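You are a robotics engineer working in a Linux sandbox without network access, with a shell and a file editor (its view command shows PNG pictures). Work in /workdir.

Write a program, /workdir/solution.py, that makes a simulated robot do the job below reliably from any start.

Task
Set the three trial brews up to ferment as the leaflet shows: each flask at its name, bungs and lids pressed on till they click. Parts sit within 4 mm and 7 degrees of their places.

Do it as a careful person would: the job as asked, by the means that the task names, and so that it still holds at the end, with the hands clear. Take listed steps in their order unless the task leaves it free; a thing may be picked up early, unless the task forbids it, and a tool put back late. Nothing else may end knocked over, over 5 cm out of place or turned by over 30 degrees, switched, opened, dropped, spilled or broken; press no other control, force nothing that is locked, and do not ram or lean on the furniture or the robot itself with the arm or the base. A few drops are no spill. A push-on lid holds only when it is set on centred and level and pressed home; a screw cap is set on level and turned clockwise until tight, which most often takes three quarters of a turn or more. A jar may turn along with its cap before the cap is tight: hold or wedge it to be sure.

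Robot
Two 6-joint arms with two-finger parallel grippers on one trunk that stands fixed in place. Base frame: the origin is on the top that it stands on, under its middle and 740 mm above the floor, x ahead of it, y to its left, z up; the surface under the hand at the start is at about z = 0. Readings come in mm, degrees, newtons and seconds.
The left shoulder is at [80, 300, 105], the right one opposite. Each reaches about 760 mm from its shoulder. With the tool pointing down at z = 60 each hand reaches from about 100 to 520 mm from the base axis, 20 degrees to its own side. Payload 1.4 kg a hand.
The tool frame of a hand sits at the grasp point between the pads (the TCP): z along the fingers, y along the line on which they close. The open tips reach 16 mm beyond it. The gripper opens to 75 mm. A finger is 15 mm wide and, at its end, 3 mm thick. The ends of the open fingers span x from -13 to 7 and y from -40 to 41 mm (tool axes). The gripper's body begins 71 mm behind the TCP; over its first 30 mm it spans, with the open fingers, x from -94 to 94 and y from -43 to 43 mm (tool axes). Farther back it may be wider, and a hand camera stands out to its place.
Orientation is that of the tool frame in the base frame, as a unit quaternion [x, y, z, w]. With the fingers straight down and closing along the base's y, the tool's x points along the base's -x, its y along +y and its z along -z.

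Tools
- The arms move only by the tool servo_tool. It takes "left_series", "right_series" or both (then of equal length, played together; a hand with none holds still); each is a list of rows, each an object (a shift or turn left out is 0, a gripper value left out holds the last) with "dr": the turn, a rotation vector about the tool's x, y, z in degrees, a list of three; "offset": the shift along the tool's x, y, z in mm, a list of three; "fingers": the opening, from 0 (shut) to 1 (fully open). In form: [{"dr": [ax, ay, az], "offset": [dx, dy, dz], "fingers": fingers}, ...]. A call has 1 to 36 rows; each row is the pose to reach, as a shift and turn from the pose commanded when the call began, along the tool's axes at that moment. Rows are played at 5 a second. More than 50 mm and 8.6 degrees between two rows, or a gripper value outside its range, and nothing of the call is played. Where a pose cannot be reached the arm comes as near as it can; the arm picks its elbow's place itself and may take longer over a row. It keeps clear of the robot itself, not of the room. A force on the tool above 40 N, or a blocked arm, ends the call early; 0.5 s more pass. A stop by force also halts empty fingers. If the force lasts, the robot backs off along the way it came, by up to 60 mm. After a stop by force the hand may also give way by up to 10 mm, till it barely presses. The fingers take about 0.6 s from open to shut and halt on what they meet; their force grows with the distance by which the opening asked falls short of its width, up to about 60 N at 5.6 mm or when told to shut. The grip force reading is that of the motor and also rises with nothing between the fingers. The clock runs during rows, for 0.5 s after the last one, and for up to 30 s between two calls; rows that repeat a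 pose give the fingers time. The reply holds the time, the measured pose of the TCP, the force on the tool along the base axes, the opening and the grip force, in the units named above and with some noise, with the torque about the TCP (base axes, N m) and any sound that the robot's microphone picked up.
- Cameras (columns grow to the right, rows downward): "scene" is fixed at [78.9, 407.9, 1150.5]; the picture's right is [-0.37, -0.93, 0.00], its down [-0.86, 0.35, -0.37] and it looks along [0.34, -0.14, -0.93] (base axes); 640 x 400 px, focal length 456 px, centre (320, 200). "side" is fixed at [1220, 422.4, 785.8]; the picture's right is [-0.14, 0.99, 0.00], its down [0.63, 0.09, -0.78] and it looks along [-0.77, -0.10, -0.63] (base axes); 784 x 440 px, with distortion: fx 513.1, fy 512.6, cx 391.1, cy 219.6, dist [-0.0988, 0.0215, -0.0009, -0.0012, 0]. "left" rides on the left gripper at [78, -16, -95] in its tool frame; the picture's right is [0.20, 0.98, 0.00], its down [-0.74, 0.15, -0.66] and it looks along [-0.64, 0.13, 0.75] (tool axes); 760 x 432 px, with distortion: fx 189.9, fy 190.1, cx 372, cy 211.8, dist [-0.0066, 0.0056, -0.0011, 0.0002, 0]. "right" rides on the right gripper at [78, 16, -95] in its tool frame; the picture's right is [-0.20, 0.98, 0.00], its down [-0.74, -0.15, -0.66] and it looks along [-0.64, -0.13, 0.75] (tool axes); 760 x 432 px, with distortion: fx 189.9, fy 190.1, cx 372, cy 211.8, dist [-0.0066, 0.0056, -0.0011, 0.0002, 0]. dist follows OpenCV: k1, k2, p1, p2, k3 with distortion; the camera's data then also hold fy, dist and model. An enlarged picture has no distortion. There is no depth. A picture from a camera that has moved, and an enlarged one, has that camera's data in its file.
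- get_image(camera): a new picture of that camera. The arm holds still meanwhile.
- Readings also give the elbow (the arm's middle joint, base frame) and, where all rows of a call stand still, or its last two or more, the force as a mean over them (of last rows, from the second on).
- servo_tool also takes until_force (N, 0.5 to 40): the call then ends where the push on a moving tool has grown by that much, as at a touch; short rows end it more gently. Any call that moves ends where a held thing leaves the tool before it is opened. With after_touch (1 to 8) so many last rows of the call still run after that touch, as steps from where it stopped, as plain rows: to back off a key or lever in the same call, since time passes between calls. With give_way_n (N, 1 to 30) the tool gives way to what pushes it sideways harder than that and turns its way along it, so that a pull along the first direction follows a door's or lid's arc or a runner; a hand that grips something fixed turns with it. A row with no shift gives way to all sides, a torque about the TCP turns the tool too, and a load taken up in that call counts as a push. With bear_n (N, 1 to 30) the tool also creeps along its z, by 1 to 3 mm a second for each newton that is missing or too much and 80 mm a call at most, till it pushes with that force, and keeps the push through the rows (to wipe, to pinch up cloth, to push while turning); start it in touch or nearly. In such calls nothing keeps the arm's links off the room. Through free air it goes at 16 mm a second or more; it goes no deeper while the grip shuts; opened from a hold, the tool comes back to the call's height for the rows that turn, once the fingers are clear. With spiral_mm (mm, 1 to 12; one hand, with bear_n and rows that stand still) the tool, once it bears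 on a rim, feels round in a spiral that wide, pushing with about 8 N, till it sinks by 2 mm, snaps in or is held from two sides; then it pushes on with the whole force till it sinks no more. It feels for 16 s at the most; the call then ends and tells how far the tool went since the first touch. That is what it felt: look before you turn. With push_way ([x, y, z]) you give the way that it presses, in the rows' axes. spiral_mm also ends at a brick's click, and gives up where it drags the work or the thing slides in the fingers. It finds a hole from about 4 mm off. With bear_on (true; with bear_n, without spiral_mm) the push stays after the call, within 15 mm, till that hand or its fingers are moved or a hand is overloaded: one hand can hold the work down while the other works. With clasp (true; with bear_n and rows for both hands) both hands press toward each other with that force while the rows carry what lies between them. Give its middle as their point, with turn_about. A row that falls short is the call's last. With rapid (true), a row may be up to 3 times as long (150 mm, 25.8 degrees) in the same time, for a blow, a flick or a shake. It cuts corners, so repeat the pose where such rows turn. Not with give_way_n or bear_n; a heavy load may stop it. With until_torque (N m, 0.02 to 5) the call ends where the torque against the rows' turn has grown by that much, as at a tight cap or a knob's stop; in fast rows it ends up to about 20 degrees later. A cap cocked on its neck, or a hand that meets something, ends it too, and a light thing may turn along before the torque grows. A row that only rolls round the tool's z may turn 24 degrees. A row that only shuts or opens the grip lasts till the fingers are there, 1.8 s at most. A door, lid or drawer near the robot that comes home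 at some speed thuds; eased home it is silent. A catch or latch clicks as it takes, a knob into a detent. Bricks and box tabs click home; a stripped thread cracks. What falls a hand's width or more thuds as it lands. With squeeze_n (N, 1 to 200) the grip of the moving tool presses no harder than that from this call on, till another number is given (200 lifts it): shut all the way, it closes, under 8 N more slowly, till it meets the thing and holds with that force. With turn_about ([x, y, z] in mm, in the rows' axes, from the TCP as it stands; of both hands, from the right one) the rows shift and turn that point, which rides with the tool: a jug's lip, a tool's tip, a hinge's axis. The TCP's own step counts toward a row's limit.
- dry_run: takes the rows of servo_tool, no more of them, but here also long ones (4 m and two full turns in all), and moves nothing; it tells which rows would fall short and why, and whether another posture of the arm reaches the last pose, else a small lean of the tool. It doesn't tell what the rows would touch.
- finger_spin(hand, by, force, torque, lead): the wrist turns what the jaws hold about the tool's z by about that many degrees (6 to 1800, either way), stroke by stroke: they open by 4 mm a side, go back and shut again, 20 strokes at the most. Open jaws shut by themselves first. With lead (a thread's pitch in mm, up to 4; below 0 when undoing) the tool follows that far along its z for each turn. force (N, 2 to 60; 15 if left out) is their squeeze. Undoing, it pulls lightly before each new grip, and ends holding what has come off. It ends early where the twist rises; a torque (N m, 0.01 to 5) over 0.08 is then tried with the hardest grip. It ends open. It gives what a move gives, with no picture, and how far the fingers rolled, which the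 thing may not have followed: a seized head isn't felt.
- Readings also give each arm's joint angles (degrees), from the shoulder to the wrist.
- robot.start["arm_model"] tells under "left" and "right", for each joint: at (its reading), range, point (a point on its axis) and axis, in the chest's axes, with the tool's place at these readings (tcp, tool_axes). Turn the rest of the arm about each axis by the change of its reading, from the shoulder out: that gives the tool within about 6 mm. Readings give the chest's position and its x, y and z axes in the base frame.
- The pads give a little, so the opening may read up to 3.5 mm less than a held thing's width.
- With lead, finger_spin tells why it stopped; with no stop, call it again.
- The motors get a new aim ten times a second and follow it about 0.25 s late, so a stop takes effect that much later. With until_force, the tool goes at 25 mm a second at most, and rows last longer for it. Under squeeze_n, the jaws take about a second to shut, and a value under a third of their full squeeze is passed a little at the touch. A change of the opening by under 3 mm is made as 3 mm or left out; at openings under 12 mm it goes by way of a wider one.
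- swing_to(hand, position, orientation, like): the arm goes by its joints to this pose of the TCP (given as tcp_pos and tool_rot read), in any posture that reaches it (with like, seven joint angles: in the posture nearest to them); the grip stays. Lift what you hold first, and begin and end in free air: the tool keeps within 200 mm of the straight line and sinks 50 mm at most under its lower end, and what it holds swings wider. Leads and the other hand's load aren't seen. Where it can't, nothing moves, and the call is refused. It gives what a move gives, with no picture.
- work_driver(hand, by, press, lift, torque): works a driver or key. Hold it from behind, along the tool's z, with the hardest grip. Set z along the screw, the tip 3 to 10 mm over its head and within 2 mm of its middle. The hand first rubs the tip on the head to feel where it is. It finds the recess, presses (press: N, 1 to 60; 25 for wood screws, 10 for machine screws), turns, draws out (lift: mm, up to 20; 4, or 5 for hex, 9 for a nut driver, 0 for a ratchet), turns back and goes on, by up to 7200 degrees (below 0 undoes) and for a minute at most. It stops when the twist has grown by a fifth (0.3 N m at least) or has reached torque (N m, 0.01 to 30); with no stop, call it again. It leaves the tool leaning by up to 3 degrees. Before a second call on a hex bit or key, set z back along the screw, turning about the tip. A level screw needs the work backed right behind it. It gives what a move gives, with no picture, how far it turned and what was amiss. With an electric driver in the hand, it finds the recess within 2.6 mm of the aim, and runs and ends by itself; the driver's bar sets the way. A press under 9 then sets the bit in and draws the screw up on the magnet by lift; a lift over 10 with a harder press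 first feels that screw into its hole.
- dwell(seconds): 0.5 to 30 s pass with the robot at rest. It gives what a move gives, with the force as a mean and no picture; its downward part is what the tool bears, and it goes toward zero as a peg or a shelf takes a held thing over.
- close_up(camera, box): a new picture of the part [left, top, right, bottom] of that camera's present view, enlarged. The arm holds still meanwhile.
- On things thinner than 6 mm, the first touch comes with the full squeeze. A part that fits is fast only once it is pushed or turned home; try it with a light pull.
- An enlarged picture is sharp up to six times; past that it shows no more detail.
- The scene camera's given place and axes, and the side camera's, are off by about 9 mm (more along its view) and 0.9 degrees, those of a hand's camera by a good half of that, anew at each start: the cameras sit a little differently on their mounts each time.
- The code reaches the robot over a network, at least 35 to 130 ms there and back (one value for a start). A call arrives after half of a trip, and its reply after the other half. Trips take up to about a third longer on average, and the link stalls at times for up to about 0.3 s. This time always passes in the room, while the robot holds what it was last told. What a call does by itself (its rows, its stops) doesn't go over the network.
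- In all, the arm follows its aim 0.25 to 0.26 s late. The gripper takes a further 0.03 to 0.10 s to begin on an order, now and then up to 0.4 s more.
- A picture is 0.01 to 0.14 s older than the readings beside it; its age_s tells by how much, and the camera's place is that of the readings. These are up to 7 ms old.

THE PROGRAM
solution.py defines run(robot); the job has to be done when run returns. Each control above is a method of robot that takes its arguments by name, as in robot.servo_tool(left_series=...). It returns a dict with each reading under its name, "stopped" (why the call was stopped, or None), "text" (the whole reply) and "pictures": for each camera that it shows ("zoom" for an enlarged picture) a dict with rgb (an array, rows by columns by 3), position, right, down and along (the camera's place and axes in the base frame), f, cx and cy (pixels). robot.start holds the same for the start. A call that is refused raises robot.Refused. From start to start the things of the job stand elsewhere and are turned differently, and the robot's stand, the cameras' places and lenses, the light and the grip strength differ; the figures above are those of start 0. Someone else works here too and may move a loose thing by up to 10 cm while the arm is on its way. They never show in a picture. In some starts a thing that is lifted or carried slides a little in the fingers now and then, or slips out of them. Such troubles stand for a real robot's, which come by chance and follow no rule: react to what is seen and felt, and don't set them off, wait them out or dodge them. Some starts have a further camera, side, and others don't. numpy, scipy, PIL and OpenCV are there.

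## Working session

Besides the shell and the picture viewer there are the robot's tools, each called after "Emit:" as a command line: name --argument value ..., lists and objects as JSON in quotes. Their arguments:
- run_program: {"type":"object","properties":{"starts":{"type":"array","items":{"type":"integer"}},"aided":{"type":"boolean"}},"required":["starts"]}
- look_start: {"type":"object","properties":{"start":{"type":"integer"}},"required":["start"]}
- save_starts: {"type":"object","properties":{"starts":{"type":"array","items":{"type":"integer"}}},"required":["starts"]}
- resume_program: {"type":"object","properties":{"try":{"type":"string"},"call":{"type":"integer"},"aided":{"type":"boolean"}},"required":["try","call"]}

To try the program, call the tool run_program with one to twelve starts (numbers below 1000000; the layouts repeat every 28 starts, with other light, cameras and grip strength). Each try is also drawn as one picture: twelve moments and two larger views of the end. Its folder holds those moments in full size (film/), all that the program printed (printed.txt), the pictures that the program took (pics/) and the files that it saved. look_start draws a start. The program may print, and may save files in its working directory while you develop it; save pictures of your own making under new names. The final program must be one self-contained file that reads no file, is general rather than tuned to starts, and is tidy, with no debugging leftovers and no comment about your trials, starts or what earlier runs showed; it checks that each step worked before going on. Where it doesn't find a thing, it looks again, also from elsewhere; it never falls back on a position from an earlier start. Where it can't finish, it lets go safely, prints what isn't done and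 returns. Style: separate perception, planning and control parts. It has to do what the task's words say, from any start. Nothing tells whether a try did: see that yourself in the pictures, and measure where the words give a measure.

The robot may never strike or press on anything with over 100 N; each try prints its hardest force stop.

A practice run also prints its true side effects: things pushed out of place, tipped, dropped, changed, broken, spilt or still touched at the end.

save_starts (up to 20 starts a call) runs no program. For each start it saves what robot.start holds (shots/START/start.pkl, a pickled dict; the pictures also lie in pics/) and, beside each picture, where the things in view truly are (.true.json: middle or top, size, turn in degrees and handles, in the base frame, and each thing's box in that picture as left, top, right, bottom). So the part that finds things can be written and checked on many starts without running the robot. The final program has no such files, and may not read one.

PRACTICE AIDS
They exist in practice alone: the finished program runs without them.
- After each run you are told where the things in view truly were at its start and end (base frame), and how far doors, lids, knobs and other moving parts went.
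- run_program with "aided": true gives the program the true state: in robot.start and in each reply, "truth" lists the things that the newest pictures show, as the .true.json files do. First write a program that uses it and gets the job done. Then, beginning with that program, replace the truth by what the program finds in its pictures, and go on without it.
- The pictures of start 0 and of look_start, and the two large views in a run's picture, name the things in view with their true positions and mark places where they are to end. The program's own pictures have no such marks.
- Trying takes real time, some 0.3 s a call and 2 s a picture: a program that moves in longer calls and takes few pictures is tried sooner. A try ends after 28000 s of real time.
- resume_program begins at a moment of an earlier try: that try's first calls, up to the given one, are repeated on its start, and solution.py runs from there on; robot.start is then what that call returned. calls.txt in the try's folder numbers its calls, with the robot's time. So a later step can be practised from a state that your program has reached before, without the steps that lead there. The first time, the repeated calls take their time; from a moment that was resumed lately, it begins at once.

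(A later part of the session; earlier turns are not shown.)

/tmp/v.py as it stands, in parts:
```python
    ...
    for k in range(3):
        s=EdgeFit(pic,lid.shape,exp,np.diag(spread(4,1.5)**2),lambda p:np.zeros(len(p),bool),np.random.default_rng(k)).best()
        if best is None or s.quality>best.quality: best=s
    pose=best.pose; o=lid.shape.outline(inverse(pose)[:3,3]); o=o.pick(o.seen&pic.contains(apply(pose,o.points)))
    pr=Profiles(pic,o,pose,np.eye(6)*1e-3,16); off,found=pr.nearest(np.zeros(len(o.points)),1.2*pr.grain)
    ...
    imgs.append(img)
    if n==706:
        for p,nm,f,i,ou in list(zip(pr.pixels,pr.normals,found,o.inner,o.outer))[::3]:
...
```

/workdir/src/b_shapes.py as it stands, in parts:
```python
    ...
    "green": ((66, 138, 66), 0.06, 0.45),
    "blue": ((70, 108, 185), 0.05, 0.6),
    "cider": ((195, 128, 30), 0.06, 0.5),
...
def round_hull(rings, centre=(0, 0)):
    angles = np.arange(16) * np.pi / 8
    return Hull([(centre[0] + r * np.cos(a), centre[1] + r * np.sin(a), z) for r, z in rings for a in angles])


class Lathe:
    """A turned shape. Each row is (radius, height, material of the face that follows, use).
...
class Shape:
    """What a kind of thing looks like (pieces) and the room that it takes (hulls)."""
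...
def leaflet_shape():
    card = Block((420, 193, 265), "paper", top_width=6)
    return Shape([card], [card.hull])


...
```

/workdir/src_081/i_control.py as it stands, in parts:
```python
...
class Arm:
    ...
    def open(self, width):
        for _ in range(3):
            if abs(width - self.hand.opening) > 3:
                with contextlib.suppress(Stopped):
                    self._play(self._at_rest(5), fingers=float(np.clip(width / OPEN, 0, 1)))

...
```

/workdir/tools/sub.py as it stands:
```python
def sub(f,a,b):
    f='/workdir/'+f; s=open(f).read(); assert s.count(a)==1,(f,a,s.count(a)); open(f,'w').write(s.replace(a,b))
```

View /tmp/a.png

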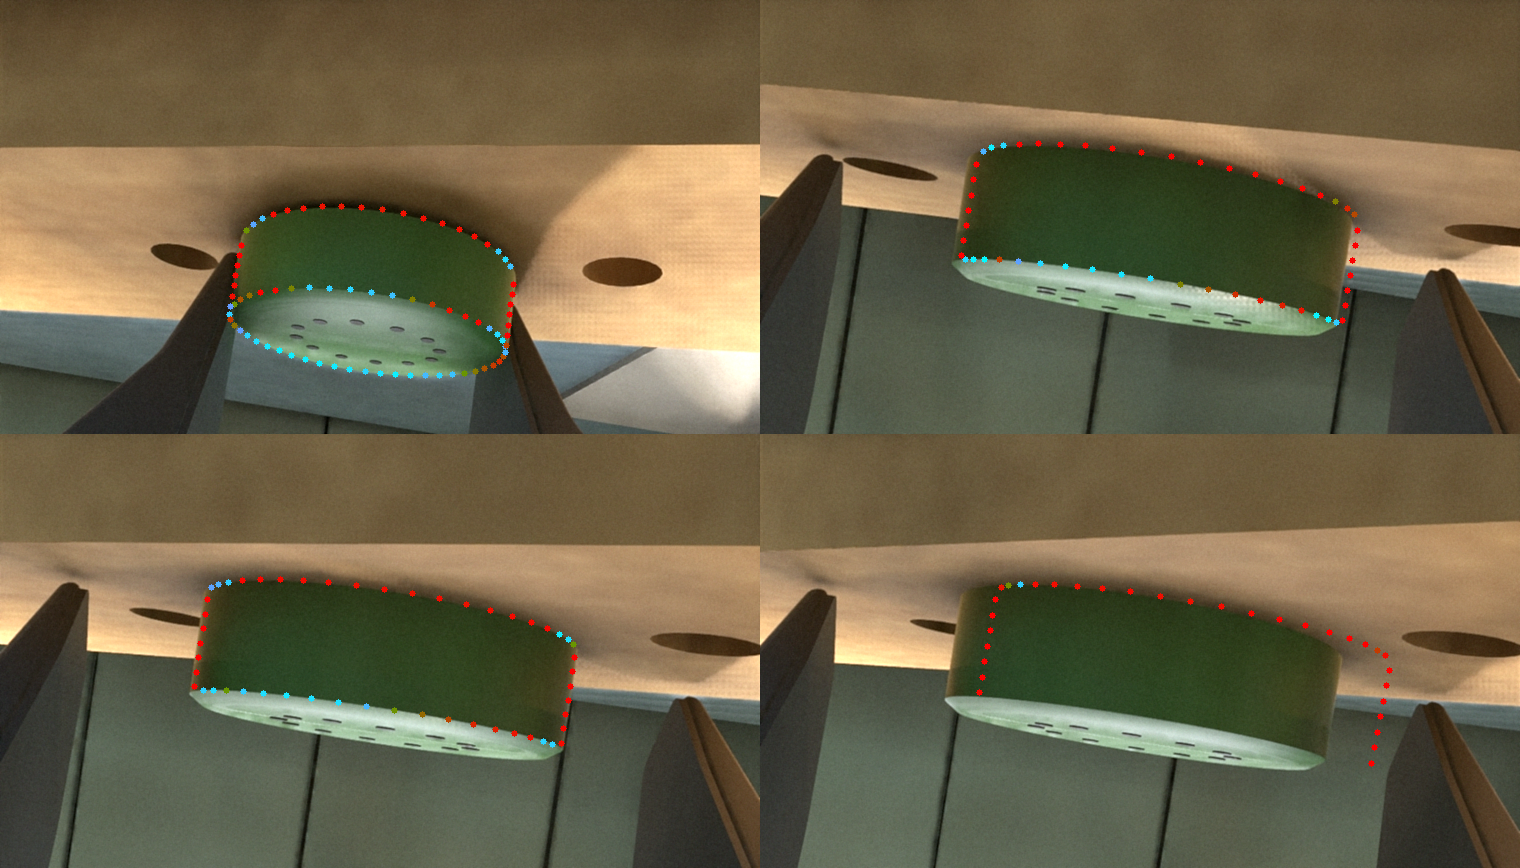

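```bash
cd /workdir; grep -n "looks\|LOOKS" src/*.py; sed -n 150,215p src/b_shapes.py; sed -n 275,345p src/b_shapes.py
```

```text
src/b_shapes.py:247:    """What a kind of thing looks like (pieces) and the room that it takes (hulls)."""
src/d_world.py:33:        """How far it may shift between two looks: it slides in a grip, on the bench, or wobbles in a seat."""
src/d_world.py:39:    def looks(self):
src/e_eyes.py:128:        fits = [EdgeFit(picture, looks, expected, covariance, hidden, self.rng).best()
src/e_eyes.py:129:                for looks in ([shape] if shape else body.looks)]
src/f_find.py:209:        scan, looks = Scan(self.eyes, camera, riders), {thing.kind, "ginger" if thing.kind in BREWS else thing.kind}
src/f_find.py:210:        found = [camera.pose @ seen for kind in looks for seen in scan.candidates(kind, 4)]
src/h_grips.py:61:        press: about the force in N at which it clicks; sure: the share of that from which a thing that looks
    def _sides(self, i, along, eye):
        share = np.tile((np.arange(self.side_counts[i]) + 0.5) / self.side_counts[i], 2)
        spots = self.profile[i] + share[:, None] * (self.profile[i + 1] - self.profile[i])
        cosine = (spots[:, 0] + along[0] / along[1] * (eye[2] - spots[:, 1])) / max(np.hypot(*eye[:2]), 1e-6)
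        hand = np.repeat([-1, 1], self.side_counts[i])
        angles = np.arctan2(eye[1], eye[0]) + hand * np.arccos(np.clip(cosine, -1, 1))
        inward = self._spun(np.array([-along[1], along[0]]), angles)
        return Outline(self._spun(spots, angles), self._spun(along, angles), inward,
                       self.materials[i], ANY, np.abs(cosine) < 0.9)

    def _hides(self, points, eye):
        outer = self.profile[:np.argmax(self.profile[:, 1]) + 1]
        rays = points[:, None] + np.geomspace(1, 160, 36)[:, None] * unit(eye - points)[:, None]
        radius = np.interp(rays[..., 2], outer[:, 1] + 1e-6 * np.arange(len(outer)), outer[:, 0], 0, 0)
        return (np.hypot(rays[..., 0], rays[..., 1]) < radius - 0.4).any(1)


class Block:
    """A box that stands on the table; its top may be narrower in y than its foot."""

    def __init__(self, size, material, top_width=None):
        length, width, height = size
        corners = np.array([(x * length / 2, y * wide / 2, z) for x in (-1, 1) for y in (-1, 1)
                            for z, wide in ((0, width), (height, top_width or width))])
        self.hull = Hull(corners)
        self.material = MATERIAL_INDEX[material]
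        on_face = np.abs(corners @ self.hull.planes[:, :3].T + self.hull.planes[:, 3]) < 0.05
        self.edges = [(corners[i], corners[j], self.hull.planes[on_face[i] & on_face[j], :3])
                      for i, j in itertools.combinations(range(8), 2) if (on_face[i] & on_face[j]).sum() == 2]

    def outline(self, eye):
        parts = []
        for start, end, normals in self.edges:
            count = int(np.clip(np.linalg.norm(end - start) / 10, 3, 24))
            points, tangent = start + np.linspace(0.05, 0.95, count)[:, None] * (end - start), unit(end - start)
            facing = unit(eye - points) @ normals.T
            inward = np.cross(normals, tangent)
            inward *= -np.sign((inward * normals[::-1]).sum(1))[:, None]
            seen = (facing.max(1) > 0.15) & (facing.min(1) < 0)
            parts.append(Outline(points, tangent, inward[facing.argmax(1)], self.material, ANY, seen))
        return Outline.join(parts)


class Patch:
    """A coloured rectangle on a level, dark face."""

    def __init__(self, centre, half, material):
        self.centre, self.half = np.array(centre, float), np.array([*half, 0.0])
        self.material = MATERIAL_INDEX[material]

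    def outline(self, eye):
        axes, parts = np.eye(3), []
        for (k, count, reach), s in itertools.product(((0, 8, 0.9), (1, 3, 0.5)), (-1, 1)):
            run = np.linspace(-reach, reach, count)[:, None] * axes[k]
            points = self.centre + (s * axes[1 - k] + run) * self.half
            parts.append(Outline(points, axes[k], -s * axes[1 - k], self.material, MATERIAL_INDEX["dark"],
                                 unit(eye - points)[:, 2] > 0.2))
        return Outline.join(parts)


class Pipe:
    """A pipe bent into an upside-down U in the x-z plane, with its long leg on the z axis."""

    def __init__(self, radius, span, top, bend, short_end):
        self.sizes = np.array([radius, span, top, bend, short_end], float)

WELLS = {"cider": (-145, 6, 8), "plum": (-40, 6, 8), "ginger": (65, 6, 8), "water": (155, 6, 8)}
STAND_TOP = 24.0
CUP_SEATS = ((-75, 0, 10), (-5, 0, 10))
FLOAT_SEAT = (0, 0, 35)
TUBE_SEAT = (70, 0, 5)
TUBE_SPAN = 90.0


def flask_shape(liquid):
    return Shape([Lathe([(0, 0, liquid, ""), (33, 0, liquid, ""), (34.5, 3, liquid, ""), (34.5, 16, liquid, "|"),
                         (34.5, 32, liquid, ""), (36.25, 39.5, "paper", "o|"), (36.25, 75.9, liquid, "o"),
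                         (34.5, 84, liquid, "|"), (34.5, 105.5, "any", "o"), (34.5, 110, "any", "|"),
                         (18, 127, "any", "o|"), (18, 151, "any", ""), (19.2, 151, "any", "|"),
                         (19.2, 155, "any", "o"), (14.4, 155, "any", "o"), (14.4, 130, "any", "")])],
                 [round_hull([(36, 0), (36, 109), (18, 127)]), round_hull([(18, 127), (19, 155)])])


def stand_shape():
    pieces = [Block((400, 110, STAND_TOP), "dark")]
    for name, (x, _, _) in WELLS.items():
        pieces += [Patch((x, -43.6, STAND_TOP), (35.1, 8.2), name), Patch((x, 50, STAND_TOP), (34.2, 3.6), name)]
    return Shape(pieces, [box_hull((-200, -55, 0), (200, 55, STAND_TOP))])


def leaflet_shape():
    card = Block((420, 193, 265), "paper", top_width=6)
    return Shape([card], [card.hull])


SHAPES = {
    "stand": stand_shape(),
    **{name: flask_shape(name) for name in BREWS},
    "water": Shape([Lathe([(0, 0, "any", ""), (25.1, 0, "any", ""), (25.1, 8, "any", "|"), (25.1, 92, "any", ""),
                           (25.1, 104, "blue", ""), (26, 104, "blue", "o|"), (26, 115, "blue", "o"),
                           (10.4, 115, "blue", "o"), (8, 112.6, "blue", "")])],
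                   [round_hull([(26, 0), (26, 115)])]),
    "bung": Shape([Lathe([(0, 0, "red", ""), (11.8, 0, "red", "o|"), (13.8, 7.5, "red", "|"), (13.8, 16, "red", ""),
                          (19, 16, "red", "o|"), (19, 28, "red", "o"), (6.6, 28, "red", "o"), (5.2, 26.6, "red", "")],
                         step=2.5)],
                  [round_hull([(12, 0), (14, 16)]), round_hull([(19, 16), (19, 28)])]),
    "float": Shape([Lathe([(0, 0, "yellow", ""), (10.5, 0, "yellow", "o|"), (10.5, 29, "yellow", "o"),
                           (0, 30.2, "yellow", "")], step=2.0)],
                   [round_hull([(10.5, 0), (10.5, 30)])]),
    "lid": Shape([Lathe([(0, 0, "green", ""), (21.3, 0, "green", "o|"), (21.3, 11.5, "green", "o"),
                         (0, 11.5, "green", "")], step=2.5)],
                 [round_hull([(21.3, 0), (21.3, 11.5)])]),
    "cup": Shape([Lathe([(0, 0, "white", ""), (3.2, 0, "white", "o|"), (4.8, 3.5, "white", "|"), (4.8, 22, "white", ""),
                         (11, 22, "any", "|"), (17, 28, "white", "o|"), (17, 84, "white", "o"),
                         (14, 84, "white", "o"), (14, 30, "white", "")])],
                 [round_hull([(4.8, 0), (4.8, 22)]), round_hull([(11, 22), (17, 28), (17, 84)])]),
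    "holder": Shape([Block((200, 70, 32), "wood"),
                     Lathe([(0, 32, "wood", ""), (11, 32, "wood", "|"), (11, 70, "wood", "o"), (6, 70, "wood", "")],
                           TUBE_SEAT[:2])],
                    [box_hull((-100, -35, 0), (100, 35, 32)), round_hull([(11, 32), (11, 70)], TUBE_SEAT[:2])]),
    "tube": Shape([Pipe(4.8, TUBE_SPAN, 161, 16.5, 122),
                   Lathe([(0, 96, "white", ""), (3.2, 96, "white", "o|"), (4.8, 100, "white", "|"),
                          (4.8, 116, "white", ""), (8, 116, "white", "o|"), (8, 120, "white", "o"),
                          (4.8, 120, "white", "")], (TUBE_SPAN, 0))],
                  [round_hull([(5, 0), (5, 160)]), box_hull((-5, -5, 154), (TUBE_SPAN + 5, 5, 166)),
                   round_hull([(5, 96), (8, 118), (5, 160)], (TUBE_SPAN, 0))]),
    "leaflet": leaflet_shape(),
}


# ======================================================================================
# MODEL: the room that the robot takes
# ======================================================================================

def open_fingers_shape():
    """The open fingers' edges as the hand's own camera sees them."""
    outer = np.array([(7, 39.3, 15.4), (7.3, 43.9, -12.5), (8.8, 53, -36)])
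```

```bash
cd /workdir; sed -n 1,62p src/d_world.py; sed -n 92,150p src/b_shapes.py;  sed -n 244,274p src/b_shapes.py
```

```text
# ======================================================================================
# PERCEPTION: what is known about arms, cameras and things, and how well
# ======================================================================================

def spread(shift, angle_deg):
    """Six standard deviations of a pose; each argument is one number or three."""
    return np.r_[np.broadcast_to(shift, 3), np.broadcast_to(angle_deg, 3) * DEG]


class Body:
    """A thing or a camera, with its pose in the axes of its parent (None is the base)."""

    def __init__(self, kind, local, parent=None):
        self.kind, self.local, self.parent = kind, local, parent
        self.shape = SHAPES.get(kind)
        self.block = None

    @property
    def pose(self):
        return self.local if self.parent is None else self.parent.pose @ self.local

    @property
    def held(self):
        return isinstance(self.parent, Hand)

    @property
    def root(self):
        """The thing at the bottom of the stack that it is in."""
        return self.parent.root if isinstance(self.parent, Body) else self

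    @property
    def slack(self):
        """How far it may shift between two looks: it slides in a grip, on the bench, or wobbles in a seat."""
        if self.held:
            return spread(3, 5)
        return spread((3, 3, 0.1), (0.1, 0.1, 1)) if self.parent is None else spread((1.5, 1.5, 0.5), 1.5)

    @property
    def looks(self):
        """The shapes that it may have now: a rubber bung gives in a grip."""
        share = (self.parent.opening + 1.2) / self.shape.size if self.kind == "bung" and self.held else 1
        return [self.shape] + [Squashed(self.shape, self.local[1, :3], max(share, 0.8))] * bool(share < 0.97)

    def hulls(self):
        pose = self.pose
        return [hull.moved(pose) for hull in self.shape.hulls]

    def jacobian(self, size):
        """How the errors in the filter move this body, in its own axes."""
        out = np.zeros((6, size))
        if self.parent is not None:
            out += adjoint(inverse(self.local)) @ self.parent.jacobian(size)
        out[:, self.block] += np.eye(6)
        return out

    def correct(self, step):
        self.local = self.local @ twist_to_frame(step)


class Hand:
    """Where a tool truly is. The arm's foot is a little off, and each joint departs from its reading
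    by an offset, by flex and play that follow the motor's torque, and by a wobble."""
def ring(radius, height, count=10, share=1.0):
    """Points on a level circle, or on the share of it that lies towards x."""
    angles = (np.arange(count) + 0.5 - count / 2) * 2 * np.pi * share / count
    return np.c_[radius * np.cos(angles), radius * np.sin(angles), np.full(count, height)]


def round_hull(rings, centre=(0, 0)):
    angles = np.arange(16) * np.pi / 8
    return Hull([(centre[0] + r * np.cos(a), centre[1] + r * np.sin(a), z) for r, z in rings for a in angles])


class Lathe:
    """A turned shape. Each row is (radius, height, material of the face that follows, use).

    The rows run from the bottom outwards, up, and inwards. In use, "o" says that the ring at
    the row is a usable edge and "|" that the face after it has a usable silhouette.
    """

    def __init__(self, rows, centre=(0, 0), step=3.0):
        self.profile = np.array([row[:2] for row in rows], float)
        self.materials = [MATERIAL_INDEX[row[2]] for row in rows]
        self.uses = [row[3] for row in rows]
        self.centre = np.array([*centre, 0.0])
        self.counts = [int(np.clip(2 * np.pi * r / step, 16, 48)) for r in self.profile[:, 0]]
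        lengths = np.linalg.norm(np.diff(self.profile, axis=0), axis=1)
        self.side_counts = np.clip(lengths / (0.6 * step), 2, 14).astype(int)

    def outline(self, eye):
        eye = eye - self.centre
        along = unit(np.diff(self.profile, axis=0))
        parts = [self._ring(i, along, eye) for i, use in enumerate(self.uses) if "o" in use]
        parts += [self._sides(i, along[i], eye) for i, use in enumerate(self.uses) if "|" in use]
        out = Outline.join(parts)
        out.seen = out.seen & ~self._hides(out.points, eye)
        out.points = out.points + self.centre
        return out

    @staticmethod
    def _spun(vector, angles):
        return np.c_[vector[..., 0] * np.cos(angles), vector[..., 0] * np.sin(angles), vector[..., 1] + 0 * angles]

    def _ring(self, i, along, eye):
        angles = np.arange(self.counts[i]) * 2 * np.pi / self.counts[i]
        points = self._spun(self.profile[i], angles)
        sight = unit(eye - points)
        before, after = ((self._spun(np.array([along[k, 1], -along[k, 0]]), angles) * sight).sum(1)
                         for k in (i - 1, i))
        use_after = after > before
        inward = np.where(use_after[:, None], self._spun(along[i], angles), self._spun(-along[i - 1], angles))
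        inner = np.where(use_after, self.materials[i], self.materials[i - 1])
        other = np.where(use_after, self.materials[i - 1], self.materials[i])
        lesser = np.minimum(before, after)
        inner = np.where(np.maximum(before, after) < 0.5, ANY, inner)       # a face seen flat mirrors the room
        other = np.where(lesser < 0.5, SHEEN, other)
        seen = (np.maximum(before, after) > 0.15) & ((lesser < 0) | (lesser > 0.08))
        tangents = np.c_[-np.sin(angles), np.cos(angles), 0 * angles]
        return Outline(points, tangents, inward, inner, np.where(lesser > 0, other, ANY), seen)

    def _sides(self, i, along, eye):


class Shape:
    """What a kind of thing looks like (pieces) and the room that it takes (hulls)."""

    def __init__(self, pieces, hulls):
        self.pieces, self.hulls = pieces, hulls
        self.corners = np.concatenate([hull.corners for hull in hulls])
        self.middle = (self.corners.min(0) + self.corners.max(0)) / 2
        self.height = self.corners[:, 2].max()
        self.skin = np.concatenate([hull.skin(20) for hull in hulls])
        self.size = np.ptp(self.corners, axis=0).max()

    def outline(self, eye):
        return Outline.join([piece.outline(eye) for piece in self.pieces])


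class Squashed:
    """A shape that is pressed to a share of its size along an axis."""

    def __init__(self, shape, axis, share):
        self.shape, self.matrix = shape, np.eye(3) - (1 - share) * np.outer(axis, axis)

    def outline(self, eye):
        plain = self.shape.outline(np.linalg.solve(self.matrix, eye))
        return Outline(plain.points @ self.matrix, plain.tangents @ self.matrix, plain.inward @ self.matrix,
                       plain.inner, plain.outer, plain.seen)


BREWS = ("cider", "plum", "ginger")
VESSELS = BREWS + ("water",)
```

```bash
cd /workdir; cat > /tmp/e.py <<'E'
exec(open('tools/sub.py').read())
sub('src/b_shapes.py','''    "blue": ((70''','''    "olive": ((60, 84, 28), 0.07, 0.5),
    "blue": ((70''')
sub('src/b_shapes.py','''def stand_shape():''','''def lid_shape(side):
    return Shape([Lathe([(0, 0, "green", ""), (21.3, 0, side, "o|"), (21.3, 11.5, "green", "o"),
                         (0, 11.5, "green", "")], step=2.5)],
                 [round_hull([(21.3, 0), (21.3, 11.5)])])


def stand_shape():''')
sub('src/b_shapes.py','''    "lid": Shape([Lathe([(0, 0, "green", ""), (21.3, 0, "green", "o|"), (21.3, 11.5, "green", "o"),
                         (0, 11.5, "green", "")], step=2.5)],
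                 [round_hull([(21.3, 0), (21.3, 11.5)])]),
''','''    "lid": lid_shape("green"),
''')
sub('src/b_shapes.py','''    "leaflet": leaflet_shape(),
}
''','''    "leaflet": leaflet_shape(),
}
TINTED_LID = lid_shape("olive")
''')
sub('src/d_world.py','''        """The shapes that it may have now: a rubber bung gives in a grip."""
''','''        """The shapes that it may have now: light from wood tints a lid, and a rubber bung gives in a grip."""
        if self.kind == "lid":
            return [self.shape, TINTED_LID]
''')
E
python3 /tmp/e.py; sed -i 's/EdgeFit(pic,lid.shape/EdgeFit(pic,TINTED_LID/; s/o=lid.shape.outline/o=TINTED_LID.outline/; s/if n==706/if n==0/' /tmp/v.py; python3 /tmp/v.py; cut -c1-150 runs/083_start139/log.txt | grep -v "round\| bear " | awk '/\[1[0-9][0-9]/,/\[225/' | grep -n "" | sed -n 1,400p | grep -A200 "place" | tail -95
```

```text
[0.95 0.99 1.05]
691 0.5818257068077546 6.832069410891558 1.5030552703961428
706 0.5506533390346628 10.165210630932997 1.6
728 0.5360129822980951 9.925827390074087 1.6
762 0.5375942264556681 10.069153797028045 1.6
306:  [385 t275] park R 0.00
307:  [387] scene cider NO 17/17 at [716.8  91.5   0. ] tilt 0.0
308:  again scene cider False [716.8  91.5]
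309:  [390] right cider NO 10/10 at [716.8  91.5   0. ] tilt 0.0
310:  [392] fit ginger [693. 311.] (0.1, 270)
311:  [393] fit ginger [628. 311.] (0.09, 272)
312:  [394] fit ginger [714. 359.] (0.09, 271)
313:  [395] fit cider [766. 355.] (0.14, 271)
314:  [396] fit cider [800. 357.] (0.07, 270)
315:  [397] fit cider [922. 288.] (0.09, 273)
316:  [398] fit cider [967. 319.] (0.1, 232)
317:  [399] fit cider [1035.  370.] (0.1, 232)
318:  again right cider False [716.8  91.5]
319:  [400] left cider NO 13/16 at [716.8  91.5   0. ] tilt 0.0
320:  [402] fit ginger [921. 329.] (0.06, 271)
321:  [403] fit ginger [966. 359.] (0.08, 270)
322:  [404] fit ginger [1013.  328.] (0.07, 270)
323:  [405] fit ginger [1055.  370.] (0.1, 232)
324:  again left cider False [716.8  91.5]
325:  [406] side cider NO 15/15 at [716.8  91.5   0. ] tilt 0.0
326:  [408] fit ginger [960. 241.] (0.11, 257)
327:  [409] fit cider [1066.  211.] (0.1, 262)
328:  again side cider False [716.8  91.5]
329:  [409 t277] park L 1.92
330:  [410 t286] park R 1.22
331:  [412] scene cider NO 14/14 at [716.8  91.5   0. ] tilt 0.0
332:  again scene cider False [716.8  91.5]
333:  [415] right cider NO 12/12 at [716.8  91.5   0. ] tilt 0.0
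334:  [417] fit cider [697. 262.] (0.14, 270)
335:  [418] fit ginger [719. 315.] (0.12, 271)
336:  [419] fit cider [770. 341.] (0.12, 270)
337:  [420] fit cider [917. 266.] (0.07, 272)
338:  [421] fit cider [956. 299.] (0.07, 232)
339:  [422] fit ginger [805. 401.] (0.11, 273)
340:  [423] fit cider [996. 329.] (0.07, 272)
341:  [424] fit cider [1040.  362.] (0.08, 232)
342:  again right cider False [716.8  91.5]
343:  again left cider False [716.8  91.5]
344:  [426] side cider NO 23/15 at [716.8  91.5   0. ] tilt 0.0
345:  [428] fit ginger [958. 243.] (0.11, 255)
346:  [429] fit cider [1069.  256.] (0.14, 260)
347:  again side cider False [716.8  91.5]
348:  FAIL find the cider can't be found
349:[429 t288] recover the cider can't be found
350:[429 t288] place plum:pl cider:ci
351: chose ('cider', 'cider') 0.78 [716.8  91.5]
352: [429 t288] park R 1.22
353: [429 t288] take L cider h-22/p85 on stand
354:  strayed scene [('cider', array([717.,  91.]))]
355:  [431] scene cider NO 15/14 at [716.8  91.5   0. ] tilt 0.0
356:  again scene cider False [716.8  91.5]
357:  strayed left [('cider', array([717.,  91.]))]
358:  [435] left cider NO 20/19 at [716.8  91.5   0. ] tilt 0.0
359:  again scene cider False [716.8  91.5]
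360:  strayed left [('cider', array([717.,  91.]))]
361:  [441] left cider NO 22/22 at [716.8  91.5   0. ] tilt 0.0
362:  again scene cider False [716.8  91.5]
363:  [444] left cider NO 19/19 at [716.8  91.5   0. ] tilt 0.0
364:  [445] scene cider NO 28/36 at [716.8  91.5   0. ] tilt 0.0
365:  FAIL take the cider isn't where it was
366:[445 t303] recover the cider isn't where it was
367: [445 t303] find cider
368:  [446] scene cider NO 25/21 at [716.8  91.5   0. ] tilt 0.0
369:  again scene cider False [716.8  91.5]
370:  [448] right cider NO 10/11 at [716.8  91.5   0. ] tilt 0.0
371:  [450] fit ginger [839. 214.] (0.08, 128)
372:  [451] fit cider [900. 280.] (0.16, 117)
373:  [452] fit cider [930. 279.] (0.09, 214)
374:  [453] fit cider [980. 317.] (0.1, 180)
375:  [454] fit cider [1038.  364.] (0.12, 200)
376:  again right cider False [716.8  91.5]
377:  [455] left cider NO 20/19 at [716.8  91.5   0. ] tilt 0.0
378:  [457] fit ginger [904. 119.] (0.14, 214)
379:  [458] fit ginger [1004.  108.] (0.14, 215)
380:  [459] fit ginger [1060.  102.] (0.13, 218)
381:  [460] fit ginger [1068.  -20.] (0.19, 218)
382:  again left cider False [716.8  91.5]
383:  [462] fit ginger [957. 193.] (0.09, 259)
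384:  [463] fit ginger [958. 243.] (0.13, 255)
385:  [464] fit cider [1068.  207.] (0.09, 264)
386:  [465] fit cider [1069.  255.] (0.13, 262)
387:  again side cider False [716.8  91.5]
388:  [465 t303] park L 1.22
389:  [466 t315] park R -0.52
390:  [468] scene cider NO 13/16 at [716.8  91.5   0. ] tilt 0.0
391:  again scene cider False [716.8  91.5]
392:  [472] right cider NO 10/10 at [716.8  91.5   0. ] tilt 0.0
393:  [474] fit ginger [711. 403.] (0.09, 270)
394:  [475] fit cider [553. 368.] (0.12, 270)
395:  [476] fit cider [940. 342.] (0.1, 266)
396:  [477] fit ginger [774. 423.] (0.09, 271)
397:  [478] fit ginger [641. 421.] (0.11, 270)
398:  [479] fit cider [511. 396.] (0.1, 270)
399:  [480] fit cider [442. 421.] (0.14, 271)
400:  [481] fit cider [383. 424.] (0.09, 269)
```

View /tmp/a.png

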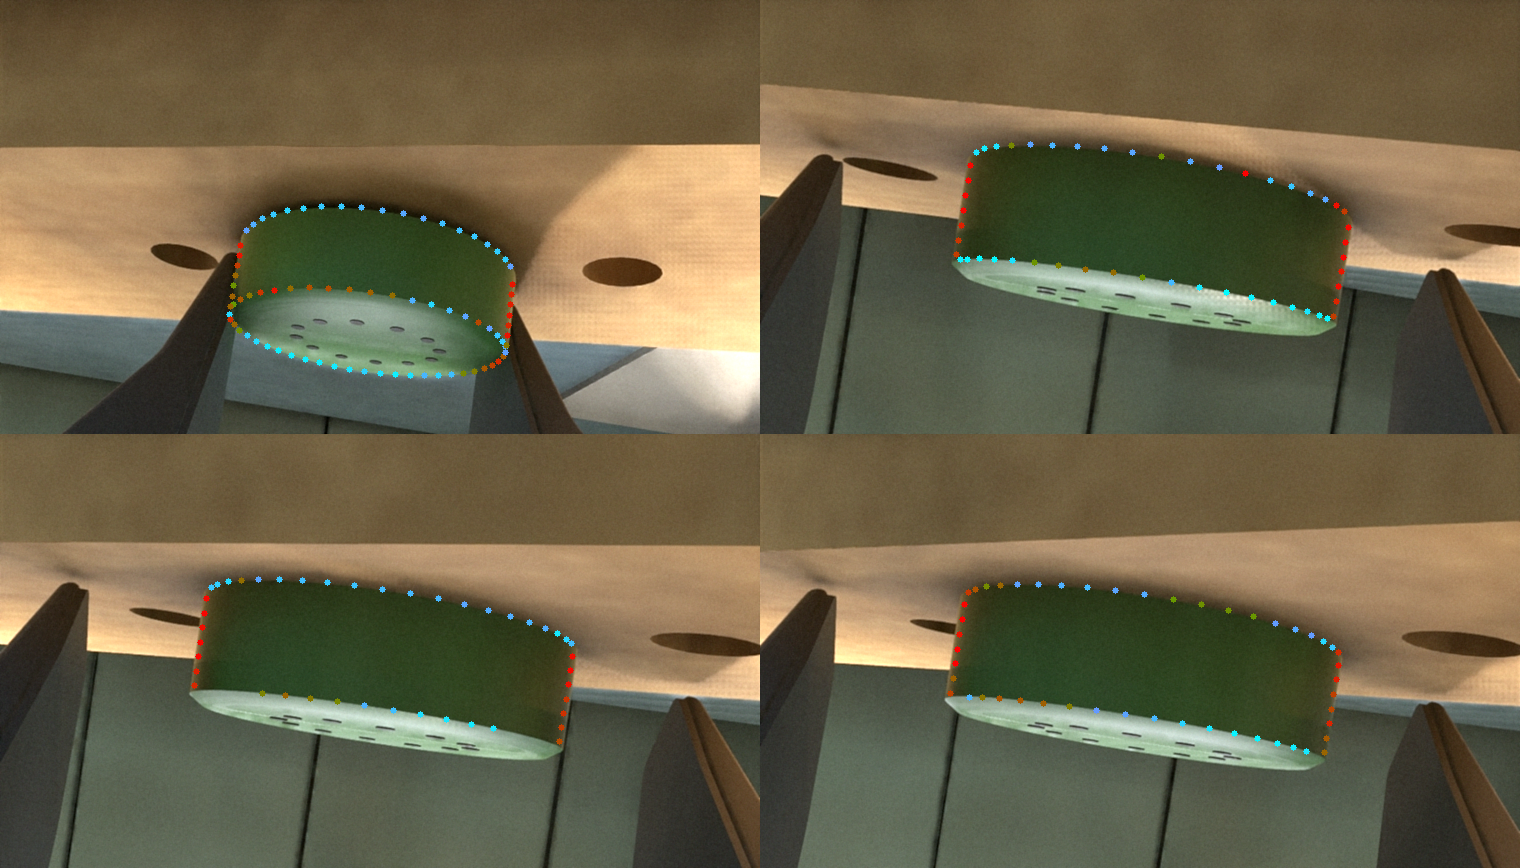

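```bash
cd /workdir; grep -n "left the" runs/083_start139/log.txt; cut -c1-150 runs/083_start139/log.txt | grep -v "round\| bear " | grep -B22 -A6 "left the" | head -90; grep -n "^ *20[0-9] " runs/083_start139/calls.txt; for f in runs/0[5-8]*/log.txt; do grep -H "left the" $f | cut -c1-110; done
```

```text
65:  !! 63 ['stopped in row 8 (left hand): the held thing left the tool; the commanded pose is now the measured one']
67:  FAIL glide stopped in row 8 (left hand): the held thing left the tool; the commanded pose is now the measured one
68:[63 t59] recover stopped in row 8 (left hand): the held thing left the tool; the commanded pose is now the measured one
186:  !! 204 ['stopped (left hand): the held thing left the tool; the commanded pose is now the measured one']
187:  FAIL put stopped (left hand): the held thing left the tool; the commanded pose is now the measured one
188:[204 t185] recover stopped (left hand): the held thing left the tool; the commanded pose is now the measured one
 [35] fit tube [156. -82.] (0.23, 136)
 [35] fit tube [156. -82.] (0.27, 138)
 missing ['lid']
 [35 t13] park L 1.22
 [36 t21] park R -0.52
 [39] fit lid [-12. 205.] (0.82, 79)
 missing []
 [41 t24] park L -0.52
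 [42 t30] park R 0.52
 [45 t32] park L 0.44
 [46 t37] park R 0.00
== checkpoint 50 placed 0 real 84 wait 77
[50 t39] place water:wa ginger:gi plum:pl cider:ci
 chose ('water', 'water') 0.99 [ 569.5 -113.6]
 [50 t39] park R 1.22
 [51 t41] take L water h-36/p60 on stand
  [57] left water 85/84 at [ 568.7 -115.8   -0.1] tilt 0.1
  [58] glide miss [-1.2 -0.2 -1.1] z 114.9
  [59] come_in miss [-0.3  0.5 -1.4] z 106.6
  [60] left water 71/73 at [ 568.9 -115.2   -0.1] tilt 0.1
  [61] shut 50.2 36.0
  [62] left water 74/74 at [90.9  0.2 53.6] tilt 0.7 w 50.2
  !! 63 ['stopped in row 8 (left hand): the held thing left the tool; the commanded pose is now the measured one']
  lead from 1.0 to 2.0 [ 0.2  0.5 -0.8  0.4 -0.1 -0.1] planned [ 0.  -0.9 -0.6 -2.3  0.   0. ] F [4.3, -3.6, 1.8]
  FAIL glide stopped in row 8 (left hand): the held thing left the tool; the commanded pose is now the measured one
[63 t59] recover stopped in row 8 (left hand): the held thing left the tool; the commanded pose is now the measured one
 [64] glide miss [ 0.8  0.7 -1. ] z 149.6
 [65 t61] find water
  [66] scene water 75/67 at [ 567.4 -112.1    0. ] tilt 0.0
[66 t61] place water:wa ginger:gi plum:pl cider:ci
 chose ('water', 'water') 1.0 [ 567.4 -112.1]
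 [66 t61] park R 1.22
--
  [175 t156] _let_go L on stand h-45/p90
 [177 t160] confirm L ginger on stand
  [178] glide miss [ 0.1  0.1 -2.2] z 193.3
  [179] left ginger 57/56 at [61.9  7.4  8.3] tilt 0.5
  [180] scene stand 81/82 at [434.8  87.1   0.2] tilt 0.0
== checkpoint 180 placed 2 real 300 wait 279
[180 t162] place plum:pl cider:ci
 chose ('cider', 'cider') 0.91 [711.   78.5]
 [180 t162] park R 1.22
 [180 t162] take L cider h-18/p70 on stand
  [186] left cider 59/59 at [711.2  78.3   0.1] tilt 0.1
  [187] glide miss [ 0.  -1.3 -2.3] z 146.3
  [188] come_in miss [-0.1  0.3 -1. ] z 142.0
  [189] left cider 51/52 at [711.2  78.    0.1] tilt 0.1
  [190] shut 37.8 53.1
  [191] left cider 53/54 at [133.1   0.9  50.5] tilt 0.5 w 37.8
  [195] glide miss [-0.9  0.1 -8.1] z 164.3
  [196] left cider 54/54 at [132.9   0.7  50.8] tilt 0.8 w 37.8
  [200] glide miss [-1.1 -0.7 -5.7] z 176.7
  [201] left cider 55/54 at [132.9   0.7  50.9] tilt 1.0 w 37.8
 [201 t183] put L on stand
  leaving 0.76 h-25/p69
  !! 204 ['stopped (left hand): the held thing left the tool; the commanded pose is now the measured one']
  FAIL put stopped (left hand): the held thing left the tool; the commanded pose is now the measured one
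[204 t185] recover stopped (left hand): the held thing left the tool; the commanded pose is now the measured one
 [205 t186] find cider
  [206] scene cider NO -/33 at [716.8  91.5   0. ] tilt 0.0
  again scene cider False [716.8  91.5]
  [210] right cider NO 11/12 at [716.8  91.5   0. ] tilt 0.0
  [212] fit ginger [695. 300.] (0.14, 222)
  [213] fit cider [879. 245.] (0.07, 272)
200:200 182.6 s swing_to
201:201 182.7 s close_up
202:202 182.8 s get_image
203:203 183.8 s swing_to
204:204 185.1 s swing_to
205:205 185.9 s swing_to
206:206 185.9 s close_up
207:207 186.1 s get_image
208:208 186.3 s close_up
209:209 186.3 s close_up
runs/058_start34/log.txt:  !! 73 ['stopped in row 9 (left hand): the held thing left the tool; the commanded p
runs/058_start34/log.txt:  FAIL put stopped in row 9 (left hand): the held thing left the tool; the commanded 
runs/058_start34/log.txt:[73 t68] recover stopped in row 9 (left hand): the held thing left the tool; the comm
runs/068_start19/log.txt:  !! 189 ['stopped (left hand): the held thing left the tool; the commanded pose is n
runs/068_start19/log.txt:  FAIL glide stopped (left hand): the held thing left the tool; the commanded pose is
runs/068_start19/log.txt:[189 t174] recover stopped (left hand): the held thing left the tool; the commanded p
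runs/068_start20/log.txt:  !! 77 ['stopped in row 7 (left hand): the held thing left the tool; the commanded p
runs/068_start20/log.txt:  FAIL glide stopped in row 7 (left hand): the held thing left the tool; the commande
runs/068_start20/log.txt:[77 t58] recover stopped in row 7 (left hand): the held thing left the tool; the comm
runs/068_start20/log.txt:  !! 212 ['stopped (left hand): the held thing left the tool; the commanded pose is n
runs/068_start20/log.txt:  FAIL glide stopped (left hand): the held thing left the tool; the commanded pose is
runs/068_start20/log.txt:[212 t199] recover stopped (left hand): the held thing left the tool; the commanded p
runs/077_start105/log.txt:  !! 184 ['stopped (left hand): the held thing left the tool; the commanded pose is 
runs/077_start105/log.txt:  FAIL put stopped (left hand): the held thing left the tool; the commanded pose is 
runs/077_start105/log.txt:[184 t182] recover stopped (left hand): the held thing left the tool; the commanded 
runs/077_start106/log.txt:  !! 194 ['stopped (left hand): the held thing left the tool; the commanded pose is 
runs/077_start106/log.txt:  FAIL put stopped (left hand): the held thing left the tool; the commanded pose is 
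runs/077_start106/log.txt:[194 t187] recover stopped (left hand): the held thing left the tool; the commanded 
runs/083_start132/log.txt:  !! 161 ['stopped (left hand): the held thing left the tool; the commanded pose is 
runs/083_start132/log.txt:  FAIL glide stopped (left hand): the held thing left the tool; the commanded pose i
runs/083_start132/log.txt:[161 t169] recover stopped (left hand): the held thing left the tool; the commanded 
runs/083_start139/log.txt:  !! 63 ['stopped in row 8 (left hand): the held thing left the tool; the commanded 
runs/083_start139/log.txt:  FAIL glide stopped in row 8 (left hand): the held thing left the tool; the command
runs/083_start139/log.txt:[63 t59] recover stopped in row 8 (left hand): the held thing left the tool; the com
runs/083_start139/log.txt:  !! 204 ['stopped (left hand): the held thing left the tool; the commanded pose is 
runs/083_start139/log.txt:  FAIL put stopped (left hand): the held thing left the tool; the commanded pose is 
runs/083_start139/log.txt:[204 t185] recover stopped (left hand): the held thing left the tool; the commanded 
runs/083_start158/log.txt:  !! 90 ['stopped in row 7 (left hand): the held thing left the tool; the commanded 
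runs/083_start158/log.txt:  FAIL glide stopped in row 7 (left hand): the held thing left the tool; the command
runs/083_start158/log.txt:[90 t79] recover stopped in row 7 (left hand): the held thing left the tool; the com
runs/083_start158/log.txt:  !! 109 ['stopped in row 7 (left hand): the held thing left the tool; the commanded
runs/083_start158/log.txt:  FAIL glide stopped in row 7 (left hand): the held thing left the tool; the command
runs/083_start158/log.txt:[109 t101] recover stopped in row 7 (left hand): the held thing left the tool; the c
```

```bash
cd /workdir; cat src/i_control.py; sed -n 128,222p src/g_plan.py
```

```text
# ======================================================================================
# CONTROL: moving a soft arm exactly
# ======================================================================================

class Stopped(Failure):
    """The robot ended a move early."""


class Arm:
    """Drives one arm. Goals are true poses; the commands lead them by what friction and load take away."""

    ROW_SHIFT, ROW_TURN, ROWS = 50.0, 8.6 * DEG, 36
    MOST_LEAD = 11 * DEG          # a large joint that trails its command by more counts as blocked
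    READING_WEIGHTS = 1 / np.array([0.1, 0.1, 0.1, 0.001, 0.001, 0.001]) ** 2

    def __init__(self, link, world, side):
        self.link, self.world, self.side = link, world, side
        self.hand = world.hands[side]
        self.kinematics = self.hand.kinematics
        self.push = np.zeros(3)          # the force that the tool is to exert
        self.bias = np.zeros(6)          # what the last approaches fell short by
        self.in_step = False             # whether the commanded pose is known exactly
        self._read(link.start)
        self.hand.command, self.hand.home = self.hand.read, self.hand.pose[:3, 3]

    def _read(self, reply):
        """The joint angles are coarse; the tool's pose sharpens them."""
        posture = self.kinematics.from_reading(reply[self.side + "_joint angles"])
        tool, jacobian = self.kinematics.forward(posture), self.kinematics.jacobian(posture)
        turned = Rotation.from_quat(reply[self.side + "_tool_rot"]) * Rotation.from_matrix(tool[:3, :3].T)
        miss = np.r_[reply[self.side + "_tcp_pos"] - tool[:3, 3], turned.as_rotvec()]
        weighted = jacobian.T * self.READING_WEIGHTS
        step = np.linalg.solve(weighted @ jacobian + np.eye(6) / (0.04 * DEG) ** 2, weighted @ miss)
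        self.world.set_posture(self.hand, posture + step)
        self.hand.opening, self.grip_force = reply[self.side + "_width"], reply[self.side + "_finger_force"]

    def synchronise(self):
        """Makes the robot's commanded pose, from which rows are counted, a known one. Needs free air."""
        if not self.in_step:
            self._swing(self._command(self.hand.posture))

    def _swing(self, command):
        tool = self.kinematics.forward(command)
        reply = self.link.call("swing_to", hand=self.side, position=tool[:3, 3].tolist(),
                               orientation=Rotation.from_matrix(tool[:3, :3]).as_quat().tolist(),
                               like=self.kinematics.to_reading(command))
        self._read(reply)
        self.hand.command, self.in_step = command, not reply["stopped"]
        if reply["stopped"]:
            self.hand.command = self.hand.read
            raise Stopped(reply["stopped"])

    def _command(self, posture, way=0.0, push=None):
        """What to command to have a true posture, with the joints moving the given way (-1 to 1)."""
        lag = self.kinematics.lag_for(posture, self.push if push is None else push)
        lag += way * self.kinematics.friction(posture, lag) + self.bias
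        command = posture - self.hand.departure(posture - self.hand.errors[0], lag) + lag
        return np.clip(command, self.kinematics.low + 0.3 * DEG, self.kinematics.high - 0.3 * DEG)

    def _bearable(self, posture):
        """The most force, up or down, with which rows may end: far from its command, the arm counts as blocked."""
        give = np.linalg.norm(self.kinematics.jacobian(posture)[:3] @ self.kinematics.lag_for(posture, UP))
        return 22 / max(give - 4, 1.4)

    def _row_lengths(self, postures):
        """The steps between postures, as shares of the longest row."""
        tools = self.kinematics.forward(postures)
        shifts = np.linalg.norm(np.diff(tools[:, :3, 3], axis=0), axis=1)
        turns = Rotation.from_matrix(tools[:-1, :3, :3].transpose(0, 2, 1) @ tools[1:, :3, :3]).magnitude()
        return np.maximum(shifts / self.ROW_SHIFT, turns / self.ROW_TURN)

    def _play(self, commands, fingers=None, **options):
        path = np.vstack([self.hand.command, commands])
        path = np.concatenate([np.linspace(a, b, int(length / 0.9) + 2)[1:]
                               for (a, b), length in zip(itertools.pairwise(path), self._row_lengths(path))])
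        for batch in np.array_split(path, 1 + (len(path) - 1) // self.ROWS):
            twists = [frame_to_twist(inverse(self.kinematics.forward(self.hand.command)) @ tool)
                      for tool in self.kinematics.forward(batch)]
            rows = [{"offset": twist[:3].tolist(), "dr": np.degrees(twist[3:]).tolist()} for twist in twists]
            if fingers is not None:
                rows = [{**row, "fingers": fingers} for row in rows]
            reply = self.link.call("servo_tool", **{self.side + "_series": rows}, **options)
            self.hand.command = batch[-1]
            self._read(reply)
            if reply["stopped"]:
                self.hand.command, self.bias, self.in_step = self.hand.read, np.zeros(6), False
                raise Stopped(reply["stopped"])
            short = re.search(r"out of reach\D*(\d+)(.*)", reply["text"])
            if short:
                self.hand.command, self.bias, self.in_step = batch[int(short[1]) - 1], np.zeros(6), False
                self.world.berth += 4 * ("meet" in short[2])
                raise Stopped(short[0])

    def _move(self, postures, ways):
        """Goes through true postures: by rows, or in short swings where the load is too much for rows."""
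        commands = [self._command(posture, way) for posture, way in zip(postures, ways)]
        if self.push[2] > min(map(self._bearable, postures)):
            for command in commands[::-2][::-1]:
                self._swing(command)
        else:
            self._play(commands)

    def _postures(self, poses):
        postures = self.hand.posture_for(poses)
        if np.any(self.hand.room(postures) < -2 * DEG):
            raise Failure("the arm can't reach there")
        return postures

    def follow_postures(self, postures, pace):
        """Goes from where the arm is through true postures, easing in and out. pace: share of the longest row."""
        postures = np.vstack([self.hand.posture, postures])
        along = np.r_[0, np.cumsum(self._row_lengths(postures) + 1e-9)]
        count = int(along[-1] / pace) + 5
        steps = np.minimum(np.minimum(np.arange(count) + 1, count - 0.5 - np.arange(count)), 4)
        marks = np.cumsum(steps) * along[-1] / steps.sum()
        rows, before = (np.array([np.interp(at, along, joint) for joint in postures.T]).T
                        for at in (marks, marks - 0.2))
        self._move(rows, np.tanh((rows - before) / (0.15 * DEG)))

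    def follow(self, poses, pace):
        self.bias = np.zeros(6)
        self.follow_postures(self._postures(poses), pace)

    def glide(self, goal, pace=0.15):
        """Goes straight to a pose."""
        start = self.hand.pose
        twist = frame_to_twist(inverse(start) @ goal)
        shares = np.linspace(0, 1, int(np.linalg.norm(twist[:3]) / 8) + 2)[1:]
        self.follow_postures(self._postures(np.array([start @ twist_to_frame(s * twist) for s in shares])), pace)

    def back_off(self, shift, pace):
        """Goes straight by a shift, leaning the tool no more than the joints need."""
        start, postures = self.hand.pose, []
        leaned = frame(start[:3, 3], start[:3, :3] @ turn(1, np.array(sorted(range(-60, 61), key=abs)) * DEG))
        room = self.hand.room(self.hand.posture)
        for distance in np.linspace(0, np.linalg.norm(shift), 30)[1:]:
            choices = self.hand.posture_for(shifted(leaned, distance * unit(shift)))
            postures += list(choices[self.hand.room(choices) > min(room + 0.03 * DEG * distance, 2 * DEG)][:1])
        if not postures:
            raise Failure("the arm can't back off")
        self.follow_postures(postures, pace)

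    def come_in(self, goal, start):
        """Backs off and brings every joint up to its goal from one side, so that friction acts as foreseen."""
        end, begin = self._postures(np.array([goal, start]))
        way = np.where(np.abs(end - begin) > 0.2 * DEG, np.sign(end - begin), 1)
        run = way * np.maximum(np.abs(end - begin), 0.7 * DEG)
        postures = end - run * np.array([1, 1, 0.75, 0.5, 0.3, 0.15, 0.05, 0])[:, None]
        self._move(postures, [np.sign(postures[0] - self.hand.posture)] * 2 + [way] * 6)
        self.bias += 0.6 * np.clip(end - self.hand.posture, -1.5 * DEG, 1.5 * DEG)

    def bear(self, force, posture=None, rows=3):
        """Changes the force with which the tool bears down, while it stays where it is or goes to a posture.

        The force grows over several calls, lest the robot take the arm for blocked.
        """
        self.push = -force * UP
        command = self._command(self.hand.posture if posture is None else posture)
        self.world.shake(self.hand)
        lead_before, lead = self._row_lengths(np.array([self.hand.command, self.hand.read, command]))
        with contextlib.suppress(Stopped):
            for aim in np.linspace(self.hand.command, command, max(int((lead - lead_before) / 0.95), 0) + 2)[1:-1]:
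                self._ramp([aim], rows)
        self._ramp([command], rows)

    def press(self, force, goal):
        """Goes to a goal while bearing down. A hard push is eased again before the call ends."""
        posture = self._postures(goal)
        force = min(force, self.MOST_LEAD / np.abs(self.kinematics.lag_for(posture, UP)[:3]).max())
        steady = self._bearable(posture)
        if force <= steady:
            return self.bear(force, posture)
        if -self.push[2] < steady - 2:
            self.bear(steady, posture)
        self.push = -steady * UP
        hard, eased = self._command(posture, push=-force * UP), self._command(posture)
        self.world.shake(self.hand)
        self._ramp([self.hand.command + hard - eased, hard, hard, eased], 3)

    def _ramp(self, commands, rows):
        ramps = [np.linspace(a, b, rows + 1)[1:] for a, b in itertools.pairwise([self.hand.command, *commands])]
        self._play(np.vstack([*ramps, commands[-1]]))

    def _at_rest(self, rows):
        """Rows that keep the arm where it is, even when the gripper shakes its friction loose."""
        self.bias = np.zeros(6)
        return [self._command(self.hand.posture)] * rows

    def open(self, width):
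        for _ in range(3):
            if abs(width - self.hand.opening) > 3:
                with contextlib.suppress(Stopped):
                    self._play(self._at_rest(5), fingers=float(np.clip(width / OPEN, 0, 1)))

    def shut(self, squeeze):
        for _ in range(3):
            self._play(self._at_rest(10), fingers=0.0, squeeze_n=squeeze)
            if self.grip_force > 0.5 * squeeze:
                return


# PLANNING: ways through the air
# ======================================================================================

class Router:
    """Finds a way for a tool that stays about as level as it is at the way's ends.

    A stance is (bearing, radius, height, heading less bearing, pitch, bank), seen from the arm's foot.
    """

    SCALE = np.array([400.0, 1, 1, 220, 220, 220])
    GAP = 22.0

    def __init__(self, clearance, rng, sway):
        """sway: how far the pitch may stray on the way."""
        self.clearance, self.rng, self.sway = clearance, rng, sway
        self.foot = clearance.hand.kinematics.base

    def stance(self, pose):
        x, y, z = pose[:3, 3] - self.foot
        bearing, (heading, pitch, bank) = np.arctan2(y, x), tool_angles(pose)
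        return np.array([bearing, np.hypot(x, y), z, wrap(heading - bearing), pitch, bank])

    def poses(self, stances):
        bearing, radius, height, swing, pitch, bank = stances.T
        positions = np.c_[radius * np.cos(bearing), radius * np.sin(bearing), height] + self.foot
        return frame(positions, tool_rotation(bearing + swing, pitch, bank))

    def line(self, start, end, step):
        count = int(np.linalg.norm((end - start) * self.SCALE) / step) + 1
        return start + np.linspace(0, 1, count + 1)[:, None] * (end - start)

    def free(self, stances):
        """Near the way's ends, no more gap and room are asked for than the ends have."""
        gaps, room = self.clearance.judge(self.poses(stances))
        away = np.linalg.norm((stances[:, None] - self.ends) * self.SCALE, axis=-1)
        wanted_gap = np.minimum((self.end_gaps - 1.5 + 0.15 * away).min(1), self.gap)
        wanted_room = np.minimum((self.end_room - DEG + 0.02 * DEG * away).min(1), 3 * DEG)
        return (gaps >= wanted_gap) & (room >= wanted_room)

    def passable(self, start, end):
        return self.free(self.line(start, end, 14)).all()

    def way(self, start, end):
        """The corners of a free way between two poses, as stances."""
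        self.ends = np.array([self.stance(start), self.stance(end)])
        self.end_gaps, self.end_room = self.clearance.judge(self.poses(self.ends))
        for self.gap, count in ((self.GAP, 300), (self.GAP, 900), (0.5 * self.GAP, 1200)):
            if self.passable(*self.ends):
                return self.ends
            corners = self._search(np.vstack([self.ends, self._samples(count)]))
            if corners is not None:
                return self._straighten(corners)
        raise Failure("there is no free way for the arm")

    def _samples(self, count):
        share = np.clip(self.rng.uniform(-0.35, 1.35, (3 * count, 1)), 0, 1)
        scatter = self.rng.standard_normal((3 * count, 6)) * self.rng.uniform(0.1, 1, (3 * count, 1))
        stances = self.ends[0] + share * (self.ends[1] - self.ends[0]) + scatter * (0.35, 130, 0, 0.4, 0.35, 0)
        stances[:, 2] += np.abs(scatter[:, 2]) * 170
        stances[:, 4] = np.clip(stances[:, 4], self.ends[:, 4].min() - self.sway, self.ends[:, 4].max() + self.sway)
        stances = stances[self.clearance.hand.room(self.clearance.hand.posture_for(self.poses(stances))) > 0][:count]
        return stances[self.free(stances)]

    def _search(self, nodes):
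        """The shortest and lowest way over a graph whose edges are tested only when they are wanted."""
        scaled = nodes * self.SCALE
        lengths = np.linalg.norm(scaled[:, None] - scaled, axis=-1)
        linked = lengths <= np.sort(lengths, axis=1)[:, [min(14, len(nodes) - 1)]]
        linked[:2] |= lengths[:2] < 200
        costs = lengths * (1 + (nodes[:, None, 2] + nodes[:, 2]) / 600) * (linked | linked.T)
        passed = set()
        for _ in range(250):
            before = dijkstra(costs, indices=1, return_predecessors=True)[1]
            if before[0] < 0:
                return None
            route = [0]
            while route[-1] != 1:
                route.append(before[route[-1]])
            for a, b in itertools.pairwise(route):
                if (a, b) not in passed and not self.passable(nodes[a], nodes[b]):
                    costs[a, b] = costs[b, a] = 0
                    break
                passed.add((a, b))
            else:
                return nodes[route]
        return None

    def _straighten(self, corners):
        kept = [0]
        while kept[-1] < len(corners) - 1:
            kept.append(next(k for k in range(len(corners) - 1, kept[-1], -1)
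                             if k == kept[-1] + 1 or self.passable(corners[kept[-1]], corners[k])))
        return corners[kept]
```

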